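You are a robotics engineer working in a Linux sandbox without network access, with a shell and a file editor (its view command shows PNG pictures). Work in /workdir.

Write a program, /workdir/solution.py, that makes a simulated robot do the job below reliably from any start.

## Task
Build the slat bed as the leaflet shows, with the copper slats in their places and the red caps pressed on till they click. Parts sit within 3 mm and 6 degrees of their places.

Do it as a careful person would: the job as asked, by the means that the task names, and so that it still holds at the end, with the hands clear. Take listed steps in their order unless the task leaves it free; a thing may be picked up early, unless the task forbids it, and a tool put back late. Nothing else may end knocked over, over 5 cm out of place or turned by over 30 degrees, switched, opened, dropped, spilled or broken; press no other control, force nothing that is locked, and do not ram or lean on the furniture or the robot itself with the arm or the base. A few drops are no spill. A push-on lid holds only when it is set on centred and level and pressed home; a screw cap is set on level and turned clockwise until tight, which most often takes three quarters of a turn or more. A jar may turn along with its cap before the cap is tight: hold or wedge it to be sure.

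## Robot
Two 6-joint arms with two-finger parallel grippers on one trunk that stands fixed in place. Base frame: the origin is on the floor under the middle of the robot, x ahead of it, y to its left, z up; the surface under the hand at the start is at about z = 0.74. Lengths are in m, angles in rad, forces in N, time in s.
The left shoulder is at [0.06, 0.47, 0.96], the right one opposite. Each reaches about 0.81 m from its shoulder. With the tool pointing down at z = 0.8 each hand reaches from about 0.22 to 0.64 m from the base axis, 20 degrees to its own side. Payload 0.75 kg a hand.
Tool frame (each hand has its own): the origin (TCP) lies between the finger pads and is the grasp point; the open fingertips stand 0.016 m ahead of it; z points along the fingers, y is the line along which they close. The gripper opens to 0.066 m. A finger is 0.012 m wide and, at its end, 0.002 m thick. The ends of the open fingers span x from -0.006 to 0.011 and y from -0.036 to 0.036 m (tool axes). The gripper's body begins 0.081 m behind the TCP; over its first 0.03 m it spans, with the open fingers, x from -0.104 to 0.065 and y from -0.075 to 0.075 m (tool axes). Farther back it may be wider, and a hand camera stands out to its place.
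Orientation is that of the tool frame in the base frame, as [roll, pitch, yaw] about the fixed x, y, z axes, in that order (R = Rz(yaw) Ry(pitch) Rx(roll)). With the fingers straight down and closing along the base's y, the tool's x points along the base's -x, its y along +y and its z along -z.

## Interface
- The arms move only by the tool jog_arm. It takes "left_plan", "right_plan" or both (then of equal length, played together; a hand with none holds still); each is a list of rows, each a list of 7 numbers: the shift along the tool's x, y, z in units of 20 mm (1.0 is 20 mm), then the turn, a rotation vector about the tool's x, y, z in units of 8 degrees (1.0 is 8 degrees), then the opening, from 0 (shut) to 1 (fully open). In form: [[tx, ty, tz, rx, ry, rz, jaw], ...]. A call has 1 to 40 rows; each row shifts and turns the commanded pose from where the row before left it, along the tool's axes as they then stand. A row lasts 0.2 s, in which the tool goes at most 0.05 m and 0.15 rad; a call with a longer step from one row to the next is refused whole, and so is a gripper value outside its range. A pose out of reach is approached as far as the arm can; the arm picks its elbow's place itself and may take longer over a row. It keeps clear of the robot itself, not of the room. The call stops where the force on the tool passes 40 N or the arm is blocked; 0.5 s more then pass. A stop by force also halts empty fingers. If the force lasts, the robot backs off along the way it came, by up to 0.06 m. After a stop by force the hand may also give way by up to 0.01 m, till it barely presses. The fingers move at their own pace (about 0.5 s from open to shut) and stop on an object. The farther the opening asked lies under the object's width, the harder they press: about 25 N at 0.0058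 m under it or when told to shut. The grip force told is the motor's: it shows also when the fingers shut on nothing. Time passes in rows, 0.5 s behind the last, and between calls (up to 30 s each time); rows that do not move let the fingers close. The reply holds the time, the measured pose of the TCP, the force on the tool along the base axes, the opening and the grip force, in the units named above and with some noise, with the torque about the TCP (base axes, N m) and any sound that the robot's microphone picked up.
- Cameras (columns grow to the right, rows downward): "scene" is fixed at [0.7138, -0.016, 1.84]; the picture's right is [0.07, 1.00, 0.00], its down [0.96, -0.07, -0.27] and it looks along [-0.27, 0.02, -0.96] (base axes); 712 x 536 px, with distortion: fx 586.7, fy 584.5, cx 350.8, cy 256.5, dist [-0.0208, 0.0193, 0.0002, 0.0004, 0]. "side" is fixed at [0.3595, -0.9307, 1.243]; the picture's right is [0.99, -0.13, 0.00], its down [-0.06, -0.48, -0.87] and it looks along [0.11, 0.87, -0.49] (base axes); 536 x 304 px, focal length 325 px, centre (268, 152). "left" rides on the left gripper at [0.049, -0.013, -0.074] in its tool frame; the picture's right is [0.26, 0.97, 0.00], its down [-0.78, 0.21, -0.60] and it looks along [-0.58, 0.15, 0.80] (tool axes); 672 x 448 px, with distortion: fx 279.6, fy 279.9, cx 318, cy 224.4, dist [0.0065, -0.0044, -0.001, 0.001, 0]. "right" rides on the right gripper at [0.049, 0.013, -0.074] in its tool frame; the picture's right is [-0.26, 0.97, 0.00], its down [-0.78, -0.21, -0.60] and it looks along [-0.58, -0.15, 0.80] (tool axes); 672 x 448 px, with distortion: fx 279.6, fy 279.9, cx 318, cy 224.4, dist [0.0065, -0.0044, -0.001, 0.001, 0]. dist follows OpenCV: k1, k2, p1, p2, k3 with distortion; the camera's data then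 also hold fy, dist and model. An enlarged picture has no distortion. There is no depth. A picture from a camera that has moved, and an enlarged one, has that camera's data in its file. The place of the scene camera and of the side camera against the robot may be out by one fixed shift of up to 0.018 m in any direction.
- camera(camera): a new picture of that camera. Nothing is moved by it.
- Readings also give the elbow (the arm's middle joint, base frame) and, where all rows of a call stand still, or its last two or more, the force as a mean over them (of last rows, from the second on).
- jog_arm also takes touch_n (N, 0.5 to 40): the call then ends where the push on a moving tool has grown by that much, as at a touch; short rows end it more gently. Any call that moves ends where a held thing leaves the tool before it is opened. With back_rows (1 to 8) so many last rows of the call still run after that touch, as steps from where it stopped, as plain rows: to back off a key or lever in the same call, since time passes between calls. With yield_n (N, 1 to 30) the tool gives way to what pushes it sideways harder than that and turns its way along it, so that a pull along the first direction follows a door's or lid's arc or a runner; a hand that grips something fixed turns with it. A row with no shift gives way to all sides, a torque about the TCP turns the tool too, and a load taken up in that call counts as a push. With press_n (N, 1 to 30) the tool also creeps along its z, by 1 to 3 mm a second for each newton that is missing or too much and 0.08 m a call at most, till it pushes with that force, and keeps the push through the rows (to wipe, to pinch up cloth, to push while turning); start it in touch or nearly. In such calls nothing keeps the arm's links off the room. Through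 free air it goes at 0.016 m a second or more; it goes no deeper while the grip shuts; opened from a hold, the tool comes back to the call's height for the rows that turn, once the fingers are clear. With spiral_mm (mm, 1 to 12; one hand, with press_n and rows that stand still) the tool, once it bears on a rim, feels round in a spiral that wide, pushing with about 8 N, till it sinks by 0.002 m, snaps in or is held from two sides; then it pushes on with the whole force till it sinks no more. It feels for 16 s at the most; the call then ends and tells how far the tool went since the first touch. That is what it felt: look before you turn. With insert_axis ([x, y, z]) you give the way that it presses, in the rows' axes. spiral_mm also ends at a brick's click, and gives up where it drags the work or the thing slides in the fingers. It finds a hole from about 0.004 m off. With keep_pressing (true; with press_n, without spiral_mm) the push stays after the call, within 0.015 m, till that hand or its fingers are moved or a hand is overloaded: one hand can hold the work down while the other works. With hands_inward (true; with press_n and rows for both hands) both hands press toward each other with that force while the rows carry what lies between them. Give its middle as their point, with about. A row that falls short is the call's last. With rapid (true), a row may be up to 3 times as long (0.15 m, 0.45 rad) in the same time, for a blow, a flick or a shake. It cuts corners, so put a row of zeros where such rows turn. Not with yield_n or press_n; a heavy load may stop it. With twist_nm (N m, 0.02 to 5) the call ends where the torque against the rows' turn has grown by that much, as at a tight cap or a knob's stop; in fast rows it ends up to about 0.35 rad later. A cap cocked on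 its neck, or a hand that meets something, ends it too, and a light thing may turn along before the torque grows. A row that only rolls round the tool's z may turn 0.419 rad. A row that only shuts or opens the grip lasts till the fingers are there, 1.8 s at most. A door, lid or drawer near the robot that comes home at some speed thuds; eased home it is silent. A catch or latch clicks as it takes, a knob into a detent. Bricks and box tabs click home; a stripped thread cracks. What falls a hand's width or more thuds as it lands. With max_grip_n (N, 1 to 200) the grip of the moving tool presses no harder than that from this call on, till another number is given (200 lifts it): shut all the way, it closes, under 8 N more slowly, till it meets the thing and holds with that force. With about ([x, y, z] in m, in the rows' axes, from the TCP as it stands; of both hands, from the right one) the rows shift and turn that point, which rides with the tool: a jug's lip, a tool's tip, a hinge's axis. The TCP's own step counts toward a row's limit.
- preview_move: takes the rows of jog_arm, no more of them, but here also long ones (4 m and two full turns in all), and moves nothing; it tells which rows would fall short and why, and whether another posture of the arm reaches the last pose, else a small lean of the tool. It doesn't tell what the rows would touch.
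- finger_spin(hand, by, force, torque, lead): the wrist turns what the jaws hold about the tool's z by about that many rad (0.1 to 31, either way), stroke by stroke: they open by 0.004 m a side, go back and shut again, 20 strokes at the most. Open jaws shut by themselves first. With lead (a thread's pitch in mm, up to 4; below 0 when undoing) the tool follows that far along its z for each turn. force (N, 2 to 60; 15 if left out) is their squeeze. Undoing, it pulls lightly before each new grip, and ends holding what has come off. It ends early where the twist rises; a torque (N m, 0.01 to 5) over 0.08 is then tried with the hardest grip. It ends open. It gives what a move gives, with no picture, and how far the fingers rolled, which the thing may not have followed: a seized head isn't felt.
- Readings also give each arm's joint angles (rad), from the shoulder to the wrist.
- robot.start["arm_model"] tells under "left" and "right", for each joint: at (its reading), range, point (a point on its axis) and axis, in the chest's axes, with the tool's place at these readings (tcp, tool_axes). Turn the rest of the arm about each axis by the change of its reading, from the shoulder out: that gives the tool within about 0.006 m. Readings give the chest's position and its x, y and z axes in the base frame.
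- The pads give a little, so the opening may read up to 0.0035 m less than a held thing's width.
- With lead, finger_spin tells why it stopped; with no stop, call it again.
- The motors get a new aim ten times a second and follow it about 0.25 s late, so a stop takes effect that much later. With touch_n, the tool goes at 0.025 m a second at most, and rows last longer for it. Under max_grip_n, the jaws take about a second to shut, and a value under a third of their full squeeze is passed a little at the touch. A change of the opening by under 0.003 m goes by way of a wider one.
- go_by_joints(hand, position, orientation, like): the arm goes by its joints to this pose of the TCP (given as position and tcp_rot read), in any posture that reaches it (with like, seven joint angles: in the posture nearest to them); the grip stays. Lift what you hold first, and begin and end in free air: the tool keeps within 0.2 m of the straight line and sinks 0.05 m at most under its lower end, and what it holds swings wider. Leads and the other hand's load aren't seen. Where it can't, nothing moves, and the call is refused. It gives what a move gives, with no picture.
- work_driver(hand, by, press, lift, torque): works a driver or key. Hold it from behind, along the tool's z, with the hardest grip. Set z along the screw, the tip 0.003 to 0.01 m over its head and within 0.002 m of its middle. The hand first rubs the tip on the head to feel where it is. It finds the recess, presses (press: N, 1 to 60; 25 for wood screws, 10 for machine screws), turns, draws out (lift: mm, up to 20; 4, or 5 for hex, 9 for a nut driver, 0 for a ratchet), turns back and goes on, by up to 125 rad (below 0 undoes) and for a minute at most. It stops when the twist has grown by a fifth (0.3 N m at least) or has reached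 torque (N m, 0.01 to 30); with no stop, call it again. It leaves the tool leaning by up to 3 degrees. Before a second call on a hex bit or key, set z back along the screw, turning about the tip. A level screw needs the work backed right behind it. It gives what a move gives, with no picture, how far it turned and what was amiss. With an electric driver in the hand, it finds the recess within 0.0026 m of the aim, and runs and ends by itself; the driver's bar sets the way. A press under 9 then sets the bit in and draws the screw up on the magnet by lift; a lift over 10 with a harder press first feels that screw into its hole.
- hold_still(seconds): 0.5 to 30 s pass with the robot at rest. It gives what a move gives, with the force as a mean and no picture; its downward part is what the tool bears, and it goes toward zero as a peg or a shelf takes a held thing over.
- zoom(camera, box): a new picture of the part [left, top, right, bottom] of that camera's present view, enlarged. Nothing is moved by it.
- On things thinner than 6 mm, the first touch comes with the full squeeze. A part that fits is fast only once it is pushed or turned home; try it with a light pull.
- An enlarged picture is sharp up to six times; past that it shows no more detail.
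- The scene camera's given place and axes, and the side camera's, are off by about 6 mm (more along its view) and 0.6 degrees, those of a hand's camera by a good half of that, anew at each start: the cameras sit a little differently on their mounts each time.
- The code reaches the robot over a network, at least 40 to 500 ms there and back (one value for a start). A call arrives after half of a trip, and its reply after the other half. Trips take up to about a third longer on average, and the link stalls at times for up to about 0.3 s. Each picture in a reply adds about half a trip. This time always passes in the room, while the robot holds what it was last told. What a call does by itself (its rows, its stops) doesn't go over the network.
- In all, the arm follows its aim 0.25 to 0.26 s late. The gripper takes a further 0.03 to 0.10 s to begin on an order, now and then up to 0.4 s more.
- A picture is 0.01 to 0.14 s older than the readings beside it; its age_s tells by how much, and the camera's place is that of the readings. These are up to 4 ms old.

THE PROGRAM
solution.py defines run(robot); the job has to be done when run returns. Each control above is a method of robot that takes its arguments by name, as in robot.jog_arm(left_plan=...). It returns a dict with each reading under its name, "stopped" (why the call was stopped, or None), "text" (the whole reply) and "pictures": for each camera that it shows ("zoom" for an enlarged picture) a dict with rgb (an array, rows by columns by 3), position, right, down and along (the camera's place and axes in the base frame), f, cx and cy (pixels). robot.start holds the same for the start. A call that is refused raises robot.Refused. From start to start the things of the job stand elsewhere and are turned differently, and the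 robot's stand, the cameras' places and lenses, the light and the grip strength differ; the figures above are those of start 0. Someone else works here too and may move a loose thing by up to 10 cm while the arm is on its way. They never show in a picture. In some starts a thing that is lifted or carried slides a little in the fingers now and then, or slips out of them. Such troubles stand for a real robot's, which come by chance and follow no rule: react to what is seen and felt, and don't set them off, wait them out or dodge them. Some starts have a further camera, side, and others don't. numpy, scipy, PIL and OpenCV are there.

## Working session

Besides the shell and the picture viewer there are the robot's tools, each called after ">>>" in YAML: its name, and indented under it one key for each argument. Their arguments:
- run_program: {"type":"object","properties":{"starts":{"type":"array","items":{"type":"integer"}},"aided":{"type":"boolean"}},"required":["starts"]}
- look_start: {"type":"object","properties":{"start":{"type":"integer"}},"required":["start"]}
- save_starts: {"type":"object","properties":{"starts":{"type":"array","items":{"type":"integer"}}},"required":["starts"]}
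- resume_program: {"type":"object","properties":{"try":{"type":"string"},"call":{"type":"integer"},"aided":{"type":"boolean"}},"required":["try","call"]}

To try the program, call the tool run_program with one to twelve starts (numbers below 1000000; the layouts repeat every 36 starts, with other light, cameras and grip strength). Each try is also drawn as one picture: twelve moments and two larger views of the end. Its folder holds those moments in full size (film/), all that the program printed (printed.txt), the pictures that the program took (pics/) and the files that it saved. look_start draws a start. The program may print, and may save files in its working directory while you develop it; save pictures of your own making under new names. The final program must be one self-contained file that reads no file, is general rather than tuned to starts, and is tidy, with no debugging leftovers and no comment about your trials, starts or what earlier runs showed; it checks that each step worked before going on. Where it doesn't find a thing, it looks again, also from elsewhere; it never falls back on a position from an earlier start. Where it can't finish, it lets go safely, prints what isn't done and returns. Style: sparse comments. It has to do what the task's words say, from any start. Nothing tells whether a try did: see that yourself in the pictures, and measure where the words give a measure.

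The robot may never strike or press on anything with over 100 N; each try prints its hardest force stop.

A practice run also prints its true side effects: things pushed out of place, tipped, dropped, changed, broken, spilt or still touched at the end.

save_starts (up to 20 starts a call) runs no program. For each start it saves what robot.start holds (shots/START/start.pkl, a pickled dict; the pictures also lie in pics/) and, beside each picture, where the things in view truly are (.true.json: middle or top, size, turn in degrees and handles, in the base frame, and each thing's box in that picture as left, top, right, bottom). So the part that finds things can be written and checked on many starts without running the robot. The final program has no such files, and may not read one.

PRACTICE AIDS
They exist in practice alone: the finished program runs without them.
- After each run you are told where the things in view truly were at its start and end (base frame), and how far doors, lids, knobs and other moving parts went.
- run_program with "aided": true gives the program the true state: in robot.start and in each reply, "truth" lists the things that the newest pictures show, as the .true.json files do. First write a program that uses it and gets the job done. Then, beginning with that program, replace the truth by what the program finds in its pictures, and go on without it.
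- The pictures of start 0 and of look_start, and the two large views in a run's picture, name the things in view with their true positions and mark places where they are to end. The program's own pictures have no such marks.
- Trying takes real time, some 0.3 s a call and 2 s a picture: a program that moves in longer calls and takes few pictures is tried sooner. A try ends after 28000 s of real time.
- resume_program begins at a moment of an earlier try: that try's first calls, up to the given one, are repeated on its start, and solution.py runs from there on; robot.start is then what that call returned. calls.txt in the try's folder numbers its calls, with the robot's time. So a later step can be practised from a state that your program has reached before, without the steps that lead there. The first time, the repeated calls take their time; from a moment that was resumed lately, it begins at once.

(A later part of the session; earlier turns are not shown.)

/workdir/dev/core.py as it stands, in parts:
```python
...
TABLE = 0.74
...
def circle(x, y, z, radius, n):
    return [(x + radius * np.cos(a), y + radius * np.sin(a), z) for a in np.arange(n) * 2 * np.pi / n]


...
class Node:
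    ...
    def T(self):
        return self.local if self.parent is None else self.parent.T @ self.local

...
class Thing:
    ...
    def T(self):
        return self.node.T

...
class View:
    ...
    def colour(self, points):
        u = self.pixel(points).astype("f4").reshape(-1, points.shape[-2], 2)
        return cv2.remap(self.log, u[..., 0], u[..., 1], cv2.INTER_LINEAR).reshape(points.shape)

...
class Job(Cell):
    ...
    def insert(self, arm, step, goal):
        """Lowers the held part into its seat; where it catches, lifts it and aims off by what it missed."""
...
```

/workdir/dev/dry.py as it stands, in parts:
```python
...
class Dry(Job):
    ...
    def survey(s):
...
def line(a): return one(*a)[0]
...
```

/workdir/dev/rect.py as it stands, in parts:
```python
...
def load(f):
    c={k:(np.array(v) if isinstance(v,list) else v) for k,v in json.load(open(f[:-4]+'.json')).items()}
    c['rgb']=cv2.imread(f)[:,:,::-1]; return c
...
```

```bash
cd /workdir && ls shots | head -50; cat dev/dry.py; cat dev/lay.py | head -40; python - <<'E'
import pickle
c=pickle.load(open('dev/caps.pkl','rb')); print(type(c), len(c)); 
import numpy as np
for k in (list(c) if isinstance(c,dict) else range(len(c))): print(k, np.round(np.array(c[k]),3).tolist() if not isinstance(c[k],dict) else c[k])
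E
```

```text
0
1
10
11
12
13
14
15
16
17
18
19
2
20
21
22
23
24
25
26
27
28
29
3
30
31
32
33
34
35
4
5
6
7
8
9
"""Kinematic dry run of the whole job on the saved layouts: planning only."""
import os
os.environ['OMP_NUM_THREADS']=os.environ['OPENBLAS_NUM_THREADS']='1'
import traceback,sys,pickle,time,collections; sys.path.insert(0,'/workdir/dev')
from core import *; import core; from lay import layout
np.set_printoptions(suppress=True,linewidth=220,precision=1)
def fmt(T): return '(%.0f %.0f %.0f)'%(*(T[:2,3]*1e3),np.degrees(yaw_of(T)))
class R:
    class Refused(Exception): pass
class Dry(Job):
    def __init__(s,n,jitter=0):
        r=R(); r.start=pickle.load(open(f'/workdir/shots/{n}/start.pkl','rb')); super().__init__(r)
        s.n=n; s.rows=0; s.notes=[]; s.costs=[]; s.hits=collections.Counter(); s.check=True; s.thick=0
        rng=np.random.default_rng(n+100*jitter)
        if jitter:
            for a in s.arms: s.world.x[a.joints.slots]=rng.normal(size=6)*[.005,.008,.008,.02,.04,.04]; s.world.x[a.base.slots]=rng.normal(size=6)*spread(4,.3)
    def survey(s):
        L=layout(s.n); v=View(s.pictures['scene'],s.scene); s.edge=Chart(v,0).table_edge(); s.adrift=False
        P=lambda a:flat(a[0],a[1],TABLE,np.radians(a[2]))
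        c1=max(L['slat comb'],key=lambda a:a[1]); S=np.array(L['steel slat']+L['copper slat'])
        s.frame=s.add('frame',FRAME,P(L['slat frame'][0]),ROUGH)
        s.tray=s.add('tray',TRAY,P(c1)@flat(0,-.1075,0),ROUGH); s.rack=s.add('rack',RACK,P((*S[:,:2].mean(0),S[0,2])),ROUGH)
        for y in TRAY_COMBS: s.add('comb',COMB.shape,seat(0,y,HOLDER_FLOOR),IN_HOLDER,COMB,s.tray.node)
        for i,y in enumerate(NOTCHES): s.add('copper slat' if i>5 else 'steel slat',SLAT.shape,seat(0,y,HOLDER_FLOOR),IN_HOLDER,SLAT,s.rack.node)
        far=max(t.box()[:,0].max() for t in (s.frame,s.tray,s.rack)); s.bounds=[(BACKDROP,flat(far+.04,0,TABLE))]
        s.add('pan',PAN.shape,s.grounded(P(L['slag pan'][0])),ROUGH,PAN)
        for f in L['fence']: s.add('fence',FENCE.shape,s.grounded(P(f)),ROUGH,FENCE)
        caps=list(pickle.load(open('/workdir/dev/caps.pkl','rb'))[s.n]); s.edge=min([.225,.275,.325,.375],key=lambda e:abs(e-s.edge))
        for i in range(4-len(caps)): caps.append(s.grounded(s.tray.T@flat(-.1+.06*i,-.18,0))); s.notes.append('fakecap')
        for T in caps:
            T=flat(*T[:3,3],yaw_of(s.tray.T)); L=inv(s.tray.T)@T
            if T[2,3]<TABLE+.001:
                for k in (0,1):
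                    if abs(L[1-k,3])<TRAY.high[1-k] and abs(L[k,3])<TRAY.high[k]+.009: L[k,3]=np.sign(L[k,3])*(TRAY.high[k]+.009)
            s.add('cap',CAP.shape,s.tray.T@L,ROUGH,CAP)
        for a in s.arms: a.joints.q=a.rest; a.aim_at(a.rest)
    def shoot(s,*a,**k): return None
    def match(s,*a,**k): return True
    def jump(s,arm,q): arm.joints.q=q
    def inspect(s,*a): pass
    def sits(s,part,step): return super().sits(part,step) or (sys._getframe(1).f_code.co_name=='verify' and abs(s.offsets(part,step.seat)[:,2]).max()<.004)
    def send(s,aims,wait=0,**k):
        for arm,a in aims.items():
            if len(a): arm.joints.q=a[-1]+trail(a[-1]).mean(0); arm.aim_at(a[-1])
        if s.part and sys._getframe(1).f_code.co_name=='press': s.part.clicked=True
    def move(s,arm,postures,opening=None,**k):
        if opening is not None: arm.asked=opening; arm.opening=opening or s.thick*MM
        s.rows+=len(postures)+5
        who=sys._getframe(1).f_code.co_name
        if s.check and who in('travel',):
            for q in postures[::2]:
                B=arm.bodies(q,loaded=False)
                for t in s.things:
                    if t is not arm.held and t is not s.part and gap(B,[t.body],.001)<0: s.hits[t.name+':'+sys._getframe(2).f_code.co_name+str(len(s.todo))]+=1
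        if len(postures): arm.joints.q=postures[-1]; arm.aim_at(postures[-1])
    def grasp(s,arm,thing,turn,grip): s.thick=grip.spot.width; super().grasp(arm,thing,turn,grip)
    def find_caps(s): pass
    def relay(s,cap,goal):
        r=super().relay(cap,goal); s.notes.append('Rnone' if not r else 'Rpin' if s.part.node.parent else 'Rtab'); return r
    def route(s,part,goal,start=None,limit=np.inf):
        r=super().route(part,goal,start,limit)
        if r and start is None: s.costs.append((part.name.split()[-1][:2],len(r),r[-1].end.cost))
        return r
    def slide(s,goal):
        team=s.sliding_grips(goal); s.notes.append(f"slide{len(team)} {fmt(s.frame.T)}>{fmt(goal)}"); start=s.frame.T
        team=[(a,0,start@t@g.T) for a,t,g in team]
        for arm,_,tool in team: s.poise(arm,s.frame,inv(start)@tool); arm.busy=True
        s.frame.node.reset(goal,ROUGH)
        for arm,_,tool in team: arm.joints.q=arm.need(goal@inv(start)@tool); arm.opening=.022; s.move(arm,s.rise(arm)); arm.busy=False
    def recover(s): raise Stop()
    def attempt(s,action,*args):
        try: return action(*args)
        except Trouble as e: raise Stop(f'{e} @{len(s.todo)} '+'<'.join(f.name for f in traceback.extract_tb(e.__traceback__)[:0:-1]))
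class Stop(Exception): pass
def one(n,jitter=0):
    j=Dry(n,jitter); t=time.time(); res='ok'
    try: j.build()
    except (Stop,Trouble) as e: res='FAIL '+str(e)
    worst={}
    for k,l,c in j.costs: worst[k]=max(worst.get(k,0),c)
    near=j.frame.box()[:,0].min()-j.edge
    return f"{n:2d} {res} {' '.join(j.notes)} edge{near*1e3:+.0f} ho{sum(l>1 for _,l,_ in j.costs)} "+' '.join(f'{k}{c:.1f}' for k,c in worst.items())+f" rows{j.rows} {dict(j.hits) or ''} {time.time()-t:.0f}s",j
def line(a): return one(*a)[0]
if __name__=='__main__':
    jit=int(os.environ.get('J',0))
    with multiprocessing.Pool(2) as p:
        for l in p.imap(line,[(n,jit) for n in (list(map(int,sys.argv[1:])) or range(36))]): print(l,flush=True)
import json,glob,numpy as np,pickle
def layout(n):
    seen={}
    for f in sorted(glob.glob(f'/workdir/shots/{n}/pics/000_*.true.json')):
        for t in json.load(open(f))['things']: seen[(t['name'],tuple(t['centre']))]=t
    out={}
    for t in seen.values(): out.setdefault(t['name'],[]).append((t['centre'][0],t['centre'][1],t['yaw']))
    return out
if __name__=='__main__':
  for n in range(36):
    L=layout(n); sl=sorted(L['steel slat']+L['copper slat'],key=lambda a:a[1])
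    print(n,'F',L['slat frame'],'P',L.get('slag pan'),'C',sorted(L['slat comb'],key=lambda a:-a[1]),'E',sorted(L['fence'],key=lambda a:-a[1]),'S',len(sl),sl[0],sl[-1])
<class 'dict'> 36
0 [[[1.0, -0.0, 0.0, 0.388], [0.0, 1.0, 0.0, -0.424], [0.0, 0.0, 1.0, 0.745], [0.0, 0.0, 0.0, 1.0]], [[1.0, -0.0, 0.0, 0.6], [0.0, 1.0, 0.0, -0.497], [0.0, 0.0, 1.0, 0.74], [0.0, 0.0, 0.0, 1.0]], [[1.0, -0.0, 0.0, 0.46], [0.0, 1.0, 0.0, -0.525], [0.0, 0.0, 1.0, 0.74], [0.0, 0.0, 0.0, 1.0]], [[1.0, -0.0, 0.0, 0.541], [0.0, 1.0, 0.0, -0.489], [0.0, 0.0, 1.0, 0.74], [0.0, 0.0, 0.0, 1.0]]]
1 [[[1.0, -0.0, 0.0, 0.384], [0.0, 1.0, 0.0, -0.415], [0.0, 0.0, 1.0, 0.74], [0.0, 0.0, 0.0, 1.0]], [[1.0, -0.0, 0.0, 0.449], [0.0, 1.0, 0.0, -0.543], [0.0, 0.0, 1.0, 0.74], [0.0, 0.0, 0.0, 1.0]], [[1.0, -0.0, 0.0, 0.529], [0.0, 1.0, 0.0, -0.545], [0.0, 0.0, 1.0, 0.74], [0.0, 0.0, 0.0, 1.0]], [[1.0, -0.0, 0.0, 0.536], [0.0, 1.0, 0.0, -0.586], [0.0, 0.0, 1.0, 0.74], [0.0, 0.0, 0.0, 1.0]]]
2 [[[1.0, -0.0, 0.0, 0.31], [0.0, 1.0, 0.0, -0.095], [0.0, 0.0, 1.0, 0.74], [0.0, 0.0, 0.0, 1.0]], [[1.0, -0.0, 0.0, 0.51], [0.0, 1.0, 0.0, -0.56], [0.0, 0.0, 1.0, 0.74], [0.0, 0.0, 0.0, 1.0]], [[1.0, -0.0, 0.0, 0.451], [0.0, 1.0, 0.0, -0.593], [0.0, 0.0, 1.0, 0.74], [0.0, 0.0, 0.0, 1.0]], [[1.0, -0.0, 0.0, 0.302], [0.0, 1.0, 0.0, -0.372], [0.0, 0.0, 1.0, 0.74], [0.0, 0.0, 0.0, 1.0]]]
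3 [[[1.0, -0.0, 0.0, 0.362], [0.0, 1.0, 0.0, -0.509], [0.0, 0.0, 1.0, 0.745], [0.0, 0.0, 0.0, 1.0]], [[1.0, -0.0, 0.0, 0.322], [0.0, 1.0, 0.0, -0.621], [0.0, 0.0, 1.0, 0.74], [0.0, 0.0, 0.0, 1.0]], [[1.0, -0.0, 0.0, 0.285], [0.0, 1.0, 0.0, -0.433], [0.0, 0.0, 1.0, 0.74], [0.0, 0.0, 0.0, 1.0]], [[1.0, -0.0, 0.0, 0.382], [0.0, 1.0, 0.0, -0.599], [0.0, 0.0, 1.0, 0.74], [0.0, 0.0, 0.0, 1.0]]]
4 [[[1.0, -0.0, 0.0, 0.396], [0.0, 1.0, 0.0, -0.26], [0.0, 0.0, 1.0, 0.74], [0.0, 0.0, 0.0, 1.0]], [[1.0, -0.0, 0.0, 0.663], [0.0, 1.0, 0.0, -0.42], [0.0, 0.0, 1.0, 0.74], [0.0, 0.0, 0.0, 1.0]], [[1.0, -0.0, 0.0, 0.394], [0.0, 1.0, 0.0, -0.347], [0.0, 0.0, 1.0, 0.74], [0.0, 0.0, 0.0, 1.0]], [[1.0, -0.0, 0.0, 0.471], [0.0, 1.0, 0.0, -0.495], [0.0, 0.0, 1.0, 0.74], [0.0, 0.0, 0.0, 1.0]]]
5 [[[1.0, -0.0, 0.0, 0.306], [0.0, 1.0, 0.0, -0.434], [0.0, 0.0, 1.0, 0.745], [0.0, 0.0, 0.0, 1.0]], [[1.0, -0.0, 0.0, 0.354], [0.0, 1.0, 0.0, -0.386], [0.0, 0.0, 1.0, 0.745], [0.0, 0.0, 0.0, 1.0]], [[1.0, -0.0, 0.0, 0.389], [0.0, 1.0, 0.0, -0.477], [0.0, 0.0, 1.0, 0.74], [0.0, 0.0, 0.0, 1.0]], [[1.0, -0.0, 0.0, 0.309], [0.0, 1.0, 0.0, -0.508], [0.0, 0.0, 1.0, 0.74], [0.0, 0.0, 0.0, 1.0]]]
6 [[[1.0, -0.0, 0.0, 0.388], [0.0, 1.0, 0.0, -0.32], [0.0, 0.0, 1.0, 0.74], [0.0, 0.0, 0.0, 1.0]], [[1.0, -0.0, 0.0, 0.4], [0.0, 1.0, 0.0, -0.216], [0.0, 0.0, 1.0, 0.74], [0.0, 0.0, 0.0, 1.0]], [[1.0, -0.0, 0.0, 0.395], [0.0, 1.0, 0.0, -0.445], [0.0, 0.0, 1.0, 0.74], [0.0, 0.0, 0.0, 1.0]], [[1.0, -0.0, 0.0, 0.639], [0.0, 1.0, 0.0, -0.476], [0.0, 0.0, 1.0, 0.74], [0.0, 0.0, 0.0, 1.0]]]
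7 [[[1.0, -0.0, 0.0, 0.501], [0.0, 1.0, 0.0, -0.474], [0.0, 0.0, 1.0, 0.74], [0.0, 0.0, 0.0, 1.0]], [[1.0, -0.0, 0.0, 0.388], [0.0, 1.0, 0.0, -0.38], [0.0, 0.0, 1.0, 0.74], [0.0, 0.0, 0.0, 1.0]], [[1.0, -0.0, 0.0, 0.659], [0.0, 1.0, 0.0, -0.518], [0.0, 0.0, 1.0, 0.74], [0.0, 0.0, 0.0, 1.0]], [[1.0, -0.0, 0.0, 0.391], [0.0, 1.0, 0.0, -0.436], [0.0, 0.0, 1.0, 0.74], [0.0, 0.0, 0.0, 1.0]]]
8 [[[1.0, -0.0, 0.0, 0.333], [0.0, 1.0, 0.0, -0.155], [0.0, 0.0, 1.0, 0.74], [0.0, 0.0, 0.0, 1.0]], [[1.0, -0.0, 0.0, 0.342], [0.0, 1.0, 0.0, -0.314], [0.0, 0.0, 1.0, 0.74], [0.0, 0.0, 0.0, 1.0]], [[1.0, -0.0, 0.0, 0.406], [0.0, 1.0, 0.0, -0.121], [0.0, 0.0, 1.0, 0.74], [0.0, 0.0, 0.0, 1.0]], [[1.0, -0.0, 0.0, 0.512], [0.0, 1.0, 0.0, -0.527], [0.0, 0.0, 1.0, 0.74], [0.0, 0.0, 0.0, 1.0]]]
9 [[[1.0, -0.0, 0.0, 0.354], [0.0, 1.0, 0.0, -0.428], [0.0, 0.0, 1.0, 0.74], [0.0, 0.0, 0.0, 1.0]], [[1.0, -0.0, 0.0, 0.429], [0.0, 1.0, 0.0, -0.137], [0.0, 0.0, 1.0, 0.74], [0.0, 0.0, 0.0, 1.0]], [[1.0, -0.0, 0.0, 0.456], [0.0, 1.0, 0.0, -0.537], [0.0, 0.0, 1.0, 0.74], [0.0, 0.0, 0.0, 1.0]]]
10 [[[1.0, -0.0, 0.0, 0.413], [0.0, 1.0, 0.0, -0.501], [0.0, 0.0, 1.0, 0.745], [0.0, 0.0, 0.0, 1.0]], [[1.0, -0.0, 0.0, 0.287], [0.0, 1.0, 0.0, -0.44], [0.0, 0.0, 1.0, 0.74], [0.0, 0.0, 0.0, 1.0]], [[1.0, -0.0, 0.0, 0.405], [0.0, 1.0, 0.0, -0.597], [0.0, 0.0, 1.0, 0.74], [0.0, 0.0, 0.0, 1.0]]]
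11 [[[1.0, -0.0, 0.0, 0.284], [0.0, 1.0, 0.0, -0.359], [0.0, 0.0, 1.0, 0.74], [0.0, 0.0, 0.0, 1.0]], [[1.0, -0.0, 0.0, 0.383], [0.0, 1.0, 0.0, -0.658], [0.0, 0.0, 1.0, 0.74], [0.0, 0.0, 0.0, 1.0]], [[1.0, -0.0, 0.0, 0.304], [0.0, 1.0, 0.0, -0.641], [0.0, 0.0, 1.0, 0.74], [0.0, 0.0, 0.0, 1.0]], [[1.0, -0.0, 0.0, 0.53], [0.0, 1.0, 0.0, -0.633], [0.0, 0.0, 1.0, 0.74], [0.0, 0.0, 0.0, 1.0]]]
12 [[[1.0, -0.0, 0.0, 0.471], [0.0, 1.0, 0.0, -0.17], [0.0, 0.0, 1.0, 0.74], [0.0, 0.0, 0.0, 1.0]], [[1.0, -0.0, 0.0, 0.505], [0.0, 1.0, 0.0, -0.543], [0.0, 0.0, 1.0, 0.74], [0.0, 0.0, 0.0, 1.0]], [[1.0, -0.0, 0.0, 0.632], [0.0, 1.0, 0.0, -0.547], [0.0, 0.0, 1.0, 0.74], [0.0, 0.0, 0.0, 1.0]], [[1.0, -0.0, 0.0, 0.722], [0.0, 1.0, 0.0, -0.552], [0.0, 0.0, 1.0, 0.74], [0.0, 0.0, 0.0, 1.0]]]
13 [[[1.0, -0.0, 0.0, 0.276], [0.0, 1.0, 0.0, -0.305], [0.0, 0.0, 1.0, 0.74], [0.0, 0.0, 0.0, 1.0]], [[1.0, -0.0, 0.0, 0.335], [0.0, 1.0, 0.0, -0.18], [0.0, 0.0, 1.0, 0.74], [0.0, 0.0, 0.0, 1.0]], [[1.0, -0.0, 0.0, 0.357], [0.0, 1.0, 0.0, -0.556], [0.0, 0.0, 1.0, 0.74], [0.0, 0.0, 0.0, 1.0]], [[1.0, -0.0, 0.0, 0.44], [0.0, 1.0, 0.0, -0.564], [0.0, 0.0, 1.0, 0.74], [0.0, 0.0, 0.0, 1.0]]]
14 [[[1.0, -0.0, 0.0, 0.447], [0.0, 1.0, 0.0, -0.281], [0.0, 0.0, 1.0, 0.74], [0.0, 0.0, 0.0, 1.0]], [[1.0, -0.0, 0.0, 0.411], [0.0, 1.0, 0.0, -0.123], [0.0, 0.0, 1.0, 0.74], [0.0, 0.0, 0.0, 1.0]], [[1.0, -0.0, 0.0, 0.452], [0.0, 1.0, 0.0, -0.144], [0.0, 0.0, 1.0, 0.74], [0.0, 0.0, 0.0, 1.0]], [[1.0, -0.0, 0.0, 0.478], [0.0, 1.0, 0.0, -0.646], [0.0, 0.0, 1.0, 0.74], [0.0, 0.0, 0.0, 1.0]]]
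15 [[[1.0, -0.0, 0.0, 0.268], [0.0, 1.0, 0.0, -0.43], [0.0, 0.0, 1.0, 0.74], [0.0, 0.0, 0.0, 1.0]], [[1.0, -0.0, 0.0, 0.3], [0.0, 1.0, 0.0, -0.132], [0.0, 0.0, 1.0, 0.74], [0.0, 0.0, 0.0, 1.0]], [[1.0, -0.0, 0.0, 0.359], [0.0, 1.0, 0.0, -0.502], [0.0, 0.0, 1.0, 0.74], [0.0, 0.0, 0.0, 1.0]], [[1.0, -0.0, 0.0, 0.312], [0.0, 1.0, 0.0, -0.072], [0.0, 0.0, 1.0, 0.74], [0.0, 0.0, 0.0, 1.0]]]
16 [[[1.0, -0.0, 0.0, 0.346], [0.0, 1.0, 0.0, -0.459], [0.0, 0.0, 1.0, 0.74], [0.0, 0.0, 0.0, 1.0]], [[1.0, -0.0, 0.0, 0.436], [0.0, 1.0, 0.0, -0.108], [0.0, 0.0, 1.0, 0.74], [0.0, 0.0, 0.0, 1.0]], [[1.0, -0.0, 0.0, 0.533], [0.0, 1.0, 0.0, -0.463], [0.0, 0.0, 1.0, 0.74], [0.0, 0.0, 0.0, 1.0]], [[1.0, -0.0, 0.0, 0.414], [0.0, 1.0, 0.0, -0.5], [0.0, 0.0, 1.0, 0.74], [0.0, 0.0, 0.0, 1.0]]]
17 [[[1.0, -0.0, 0.0, 0.288], [0.0, 1.0, 0.0, -0.427], [0.0, 0.0, 1.0, 0.745], [0.0, 0.0, 0.0, 1.0]], [[1.0, -0.0, 0.0, 0.342], [0.0, 1.0, 0.0, -0.372], [0.0, 0.0, 1.0, 0.745], [0.0, 0.0, 0.0, 1.0]], [[1.0, -0.0, 0.0, 0.411], [0.0, 1.0, 0.0, -0.539], [0.0, 0.0, 1.0, 0.74], [0.0, 0.0, 0.0, 1.0]], [[1.0, -0.0, 0.0, 0.509], [0.0, 1.0, 0.0, -0.528], [0.0, 0.0, 1.0, 0.74], [0.0, 0.0, 0.0, 1.0]]]
18 [[[1.0, -0.0, 0.0, 0.316], [0.0, 1.0, 0.0, -0.158], [0.0, 0.0, 1.0, 0.74], [0.0, 0.0, 0.0, 1.0]], [[1.0, -0.0, 0.0, 0.322], [0.0, 1.0, 0.0, -0.227], [0.0, 0.0, 1.0, 0.74], [0.0, 0.0, 0.0, 1.0]], [[1.0, -0.0, 0.0, 0.328], [0.0, 1.0, 0.0, -0.604], [0.0, 0.0, 1.0, 0.74], [0.0, 0.0, 0.0, 1.0]], [[1.0, -0.0, 0.0, 0.282], [0.0, 1.0, 0.0, -0.599], [0.0, 0.0, 1.0, 0.74], [0.0, 0.0, 0.0, 1.0]]]
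19 [[[1.0, -0.0, 0.0, 0.634], [0.0, 1.0, 0.0, -0.532], [0.0, 0.0, 1.0, 0.74], [0.0, 0.0, 0.0, 1.0]], [[1.0, -0.0, 0.0, 0.367], [0.0, 1.0, 0.0, -0.532], [0.0, 0.0, 1.0, 0.74], [0.0, 0.0, 0.0, 1.0]], [[1.0, -0.0, 0.0, 0.356], [0.0, 1.0, 0.0, -0.398], [0.0, 0.0, 1.0, 0.74], [0.0, 0.0, 0.0, 1.0]], [[1.0, -0.0, 0.0, 0.402], [0.0, 1.0, 0.0, -0.539], [0.0, 0.0, 1.0, 0.74], [0.0, 0.0, 0.0, 1.0]]]
20 [[[1.0, -0.0, 0.0, 0.299], [0.0, 1.0, 0.0, -0.348], [0.0, 0.0, 1.0, 0.74], [0.0, 0.0, 0.0, 1.0]], [[1.0, -0.0, 0.0, 0.411], [0.0, 1.0, 0.0, -0.439], [0.0, 0.0, 1.0, 0.74], [0.0, 0.0, 0.0, 1.0]], [[1.0, -0.0, 0.0, 0.498], [0.0, 1.0, 0.0, -0.489], [0.0, 0.0, 1.0, 0.74], [0.0, 0.0, 0.0, 1.0]], [[1.0, -0.0, 0.0, 0.451], [0.0, 1.0, 0.0, -0.513], [0.0, 0.0, 1.0, 0.74], [0.0, 0.0, 0.0, 1.0]]]
21 [[[1.0, -0.0, 0.0, 0.29], [0.0, 1.0, 0.0, -0.283], [0.0, 0.0, 1.0, 0.74], [0.0, 0.0, 0.0, 1.0]], [[1.0, -0.0, 0.0, 0.392], [0.0, 1.0, 0.0, -0.515], [0.0, 0.0, 1.0, 0.74], [0.0, 0.0, 0.0, 1.0]], [[1.0, -0.0, 0.0, 0.448], [0.0, 1.0, 0.0, -0.535], [0.0, 0.0, 1.0, 0.74], [0.0, 0.0, 0.0, 1.0]], [[1.0, -0.0, 0.0, 0.316], [0.0, 1.0, 0.0, -0.524], [0.0, 0.0, 1.0, 0.74], [0.0, 0.0, 0.0, 1.0]]]
22 [[[1.0, -0.0, 0.0, 0.528], [0.0, 1.0, 0.0, -0.605], [0.0, 0.0, 1.0, 0.74], [0.0, 0.0, 0.0, 1.0]], [[1.0, -0.0, 0.0, 0.351], [0.0, 1.0, 0.0, -0.283], [0.0, 0.0, 1.0, 0.74], [0.0, 0.0, 0.0, 1.0]], [[1.0, -0.0, 0.0, 0.356], [0.0, 1.0, 0.0, -0.332], [0.0, 0.0, 1.0, 0.74], [0.0, 0.0, 0.0, 1.0]], [[1.0, -0.0, 0.0, 0.4], [0.0, 1.0, 0.0, -0.589], [0.0, 0.0, 1.0, 0.74], [0.0, 0.0, 0.0, 1.0]]]
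23 [[[1.0, -0.0, 0.0, 0.307], [0.0, 1.0, 0.0, -0.243], [0.0, 0.0, 1.0, 0.74], [0.0, 0.0, 0.0, 1.0]], [[1.0, -0.0, 0.0, 0.348], [0.0, 1.0, 0.0, -0.593], [0.0, 0.0, 1.0, 0.74], [0.0, 0.0, 0.0, 1.0]], [[1.0, -0.0, 0.0, 0.38], [0.0, 1.0, 0.0, -0.611], [0.0, 0.0, 1.0, 0.74], [0.0, 0.0, 0.0, 1.0]], [[1.0, -0.0, 0.0, 0.54], [0.0, 1.0, 0.0, -0.632], [0.0, 0.0, 1.0, 0.74], [0.0, 0.0, 0.0, 1.0]]]
24 [[[1.0, -0.0, 0.0, 0.356], [0.0, 1.0, 0.0, -0.284], [0.0, 0.0, 1.0, 0.74], [0.0, 0.0, 0.0, 1.0]], [[1.0, -0.0, 0.0, 0.345], [0.0, 1.0, 0.0, -0.224], [0.0, 0.0, 1.0, 0.74], [0.0, 0.0, 0.0, 1.0]], [[1.0, -0.0, 0.0, 0.342], [0.0, 1.0, 0.0, -0.338], [0.0, 0.0, 1.0, 0.74], [0.0, 0.0, 0.0, 1.0]], [[1.0, -0.0, 0.0, 0.393], [0.0, 1.0, 0.0, -0.553], [0.0, 0.0, 1.0, 0.74], [0.0, 0.0, 0.0, 1.0]]]
25 [[[1.0, -0.0, 0.0, 0.324], [0.0, 1.0, 0.0, -0.252], [0.0, 0.0, 1.0, 0.74], [0.0, 0.0, 0.0, 1.0]], [[1.0, -0.0, 0.0, 0.309], [0.0, 1.0, 0.0, -0.699], [0.0, 0.0, 1.0, 0.74], [0.0, 0.0, 0.0, 1.0]], [[1.0, -0.0, 0.0, 0.356], [0.0, 1.0, 0.0, -0.683], [0.0, 0.0, 1.0, 0.74], [0.0, 0.0, 0.0, 1.0]], [[1.0, -0.0, 0.0, 0.464], [0.0, 1.0, 0.0, -0.684], [0.0, 0.0, 1.0, 0.74], [0.0, 0.0, 0.0, 1.0]]]
26 [[[1.0, -0.0, 0.0, 0.3], [0.0, 1.0, 0.0, -0.188], [0.0, 0.0, 1.0, 0.74], [0.0, 0.0, 0.0, 1.0]], [[1.0, -0.0, 0.0, 0.489], [0.0, 1.0, 0.0, -0.55], [0.0, 0.0, 1.0, 0.74], [0.0, 0.0, 0.0, 1.0]], [[1.0, -0.0, 0.0, 0.555], [0.0, 1.0, 0.0, -0.582], [0.0, 0.0, 1.0, 0.74], [0.0, 0.0, 0.0, 1.0]], [[1.0, -0.0, 0.0, 0.303], [0.0, 1.0, 0.0, -0.582], [0.0, 0.0, 1.0, 0.74], [0.0, 0.0, 0.0, 1.0]]]
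27 [[[1.0, -0.0, 0.0, 0.297], [0.0, 1.0, 0.0, -0.359], [0.0, 0.0, 1.0, 0.74], [0.0, 0.0, 0.0, 1.0]], [[1.0, -0.0, 0.0, 0.338], [0.0, 1.0, 0.0, -0.156], [0.0, 0.0, 1.0, 0.74], [0.0, 0.0, 0.0, 1.0]], [[1.0, -0.0, 0.0, 0.446], [0.0, 1.0, 0.0, -0.579], [0.0, 0.0, 1.0, 0.74], [0.0, 0.0, 0.0, 1.0]], [[1.0, -0.0, 0.0, 0.59], [0.0, 1.0, 0.0, -0.536], [0.0, 0.0, 1.0, 0.74], [0.0, 0.0, 0.0, 1.0]]]
28 [[[1.0, -0.0, 0.0, 0.432], [0.0, 1.0, 0.0, -0.607], [0.0, 0.0, 1.0, 0.745], [0.0, 0.0, 0.0, 1.0]], [[1.0, -0.0, 0.0, 0.368], [0.0, 1.0, 0.0, -0.621], [0.0, 0.0, 1.0, 0.745], [0.0, 0.0, 0.0, 1.0]], [[1.0, -0.0, 0.0, 0.292], [0.0, 1.0, 0.0, -0.522], [0.0, 0.0, 1.0, 0.74], [0.0, 0.0, 0.0, 1.0]], [[1.0, -0.0, 0.0, 0.358], [0.0, 1.0, 0.0, -0.678], [0.0, 0.0, 1.0, 0.74], [0.0, 0.0, 0.0, 1.0]]]
29 [[[1.0, -0.0, 0.0, 0.64], [0.0, 1.0, 0.0, -0.427], [0.0, 0.0, 1.0, 0.745], [0.0, 0.0, 0.0, 1.0]], [[1.0, -0.0, 0.0, 0.338], [0.0, 1.0, 0.0, -0.38], [0.0, 0.0, 1.0, 0.74], [0.0, 0.0, 0.0, 1.0]], [[1.0, -0.0, 0.0, 0.338], [0.0, 1.0, 0.0, -0.126], [0.0, 0.0, 1.0, 0.74], [0.0, 0.0, 0.0, 1.0]]]
30 [[[1.0, -0.0, 0.0, 0.286], [0.0, 1.0, 0.0, -0.381], [0.0, 0.0, 1.0, 0.74], [0.0, 0.0, 0.0, 1.0]], [[1.0, -0.0, 0.0, 0.531], [0.0, 1.0, 0.0, -0.625], [0.0, 0.0, 1.0, 0.74], [0.0, 0.0, 0.0, 1.0]], [[1.0, -0.0, 0.0, 0.468], [0.0, 1.0, 0.0, -0.64], [0.0, 0.0, 1.0, 0.74], [0.0, 0.0, 0.0, 1.0]], [[1.0, -0.0, 0.0, 0.41], [0.0, 1.0, 0.0, -0.641], [0.0, 0.0, 1.0, 0.74], [0.0, 0.0, 0.0, 1.0]]]
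31 [[[1.0, -0.0, 0.0, 0.636], [0.0, 1.0, 0.0, -0.636], [0.0, 0.0, 1.0, 0.745], [0.0, 0.0, 0.0, 1.0]], [[1.0, -0.0, 0.0, 0.579], [0.0, 1.0, 0.0, -0.681], [0.0, 0.0, 1.0, 0.745], [0.0, 0.0, 0.0, 1.0]], [[1.0, -0.0, 0.0, 0.364], [0.0, 1.0, 0.0, -0.637], [0.0, 0.0, 1.0, 0.745], [0.0, 0.0, 0.0, 1.0]], [[1.0, -0.0, 0.0, 0.314], [0.0, 1.0, 0.0, -0.221], [0.0, 0.0, 1.0, 0.74], [0.0, 0.0, 0.0, 1.0]]]
32 [[[1.0, -0.0, 0.0, 0.29], [0.0, 1.0, 0.0, -0.479], [0.0, 0.0, 1.0, 0.74], [0.0, 0.0, 0.0, 1.0]], [[1.0, -0.0, 0.0, 0.326], [0.0, 1.0, 0.0, -0.289], [0.0, 0.0, 1.0, 0.74], [0.0, 0.0, 0.0, 1.0]], [[1.0, -0.0, 0.0, 0.303], [0.0, 1.0, 0.0, -0.218], [0.0, 0.0, 1.0, 0.74], [0.0, 0.0, 0.0, 1.0]], [[1.0, -0.0, 0.0, 0.486], [0.0, 1.0, 0.0, -0.654], [0.0, 0.0, 1.0, 0.74], [0.0, 0.0, 0.0, 1.0]]]
33 [[[1.0, -0.0, 0.0, 0.375], [0.0, 1.0, 0.0, -0.489], [0.0, 0.0, 1.0, 0.745], [0.0, 0.0, 0.0, 1.0]], [[1.0, -0.0, 0.0, 0.342], [0.0, 1.0, 0.0, -0.454], [0.0, 0.0, 1.0, 0.745], [0.0, 0.0, 0.0, 1.0]], [[1.0, -0.0, 0.0, 0.309], [0.0, 1.0, 0.0, -0.117], [0.0, 0.0, 1.0, 0.74], [0.0, 0.0, 0.0, 1.0]], [[1.0, -0.0, 0.0, 0.292], [0.0, 1.0, 0.0, -0.363], [0.0, 0.0, 1.0, 0.74], [0.0, 0.0, 0.0, 1.0]]]
34 [[[1.0, -0.0, 0.0, 0.481], [0.0, 1.0, 0.0, -0.591], [0.0, 0.0, 1.0, 0.74], [0.0, 0.0, 0.0, 1.0]], [[1.0, -0.0, 0.0, 0.498], [0.0, 1.0, 0.0, -0.185], [0.0, 0.0, 1.0, 0.74], [0.0, 0.0, 0.0, 1.0]], [[1.0, -0.0, 0.0, 0.399], [0.0, 1.0, 0.0, -0.437], [0.0, 0.0, 1.0, 0.74], [0.0, 0.0, 0.0, 1.0]], [[1.0, -0.0, 0.0, 0.461], [0.0, 1.0, 0.0, -0.653], [0.0, 0.0, 1.0, 0.74], [0.0, 0.0, 0.0, 1.0]]]
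35 [[[1.0, -0.0, 0.0, 0.431], [0.0, 1.0, 0.0, -0.27], [0.0, 0.0, 1.0, 0.74], [0.0, 0.0, 0.0, 1.0]], [[1.0, -0.0, 0.0, 0.336], [0.0, 1.0, 0.0, -0.478], [0.0, 0.0, 1.0, 0.74], [0.0, 0.0, 0.0, 1.0]], [[1.0, -0.0, 0.0, 0.694], [0.0, 1.0, 0.0, -0.285], [0.0, 0.0, 1.0, 0.74], [0.0, 0.0, 0.0, 1.0]]]
```

View /workdir/runs/026_start82/pics/052_scene.png

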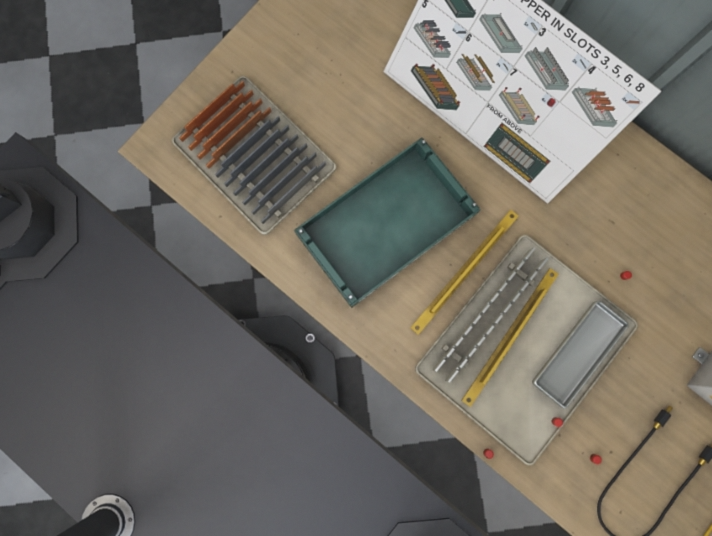

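```bash
cd /workdir && cat > dev/t40.py <<'E'
import sys,pickle; sys.path.insert(0,'dev')
from dry import *
ims=[]
for n in range(36):
    j=Dry(n); j.survey(); v=View(j.pictures['scene'],j.scene)
    X,Y=np.meshgrid(np.arange(1.15,0.2,-.004),np.arange(.6,-.9,-.004),indexing='ij')
    im=np.clip(np.exp(v.colour(np.dstack([X,Y,X*0+TABLE])))-12,0,255).astype('u1')[...,::-1].copy()
    px=lambda x,y:(int((.6-y)/.004),int((1.15-x)/.004))
    x=j.bounds[0][1][0,3]; cv2.line(im,px(x,.6),px(x,-.9),(255,0,255),1)
    cv2.circle(im,px(*j.frame.T[:2,3]),3,(0,255,255),-1)
    for y in(-.4,-.2,0,.2): cv2.line(im,px(1.15,y),px(1.1,y),(0,255,0),1)
    cv2.putText(im,str(n),(2,230),0,.6,(0,255,255),2); ims.append(im)
for k in(0,1): cv2.imwrite(f'v/leaf{k}.png',np.vstack([np.hstack((ims[18*k:18*k+18]+[ims[0]*0]*2)[i:i+4]) for i in range(0,20,4)]))
E
python dev/t40.py
```

```text
(no output)
```

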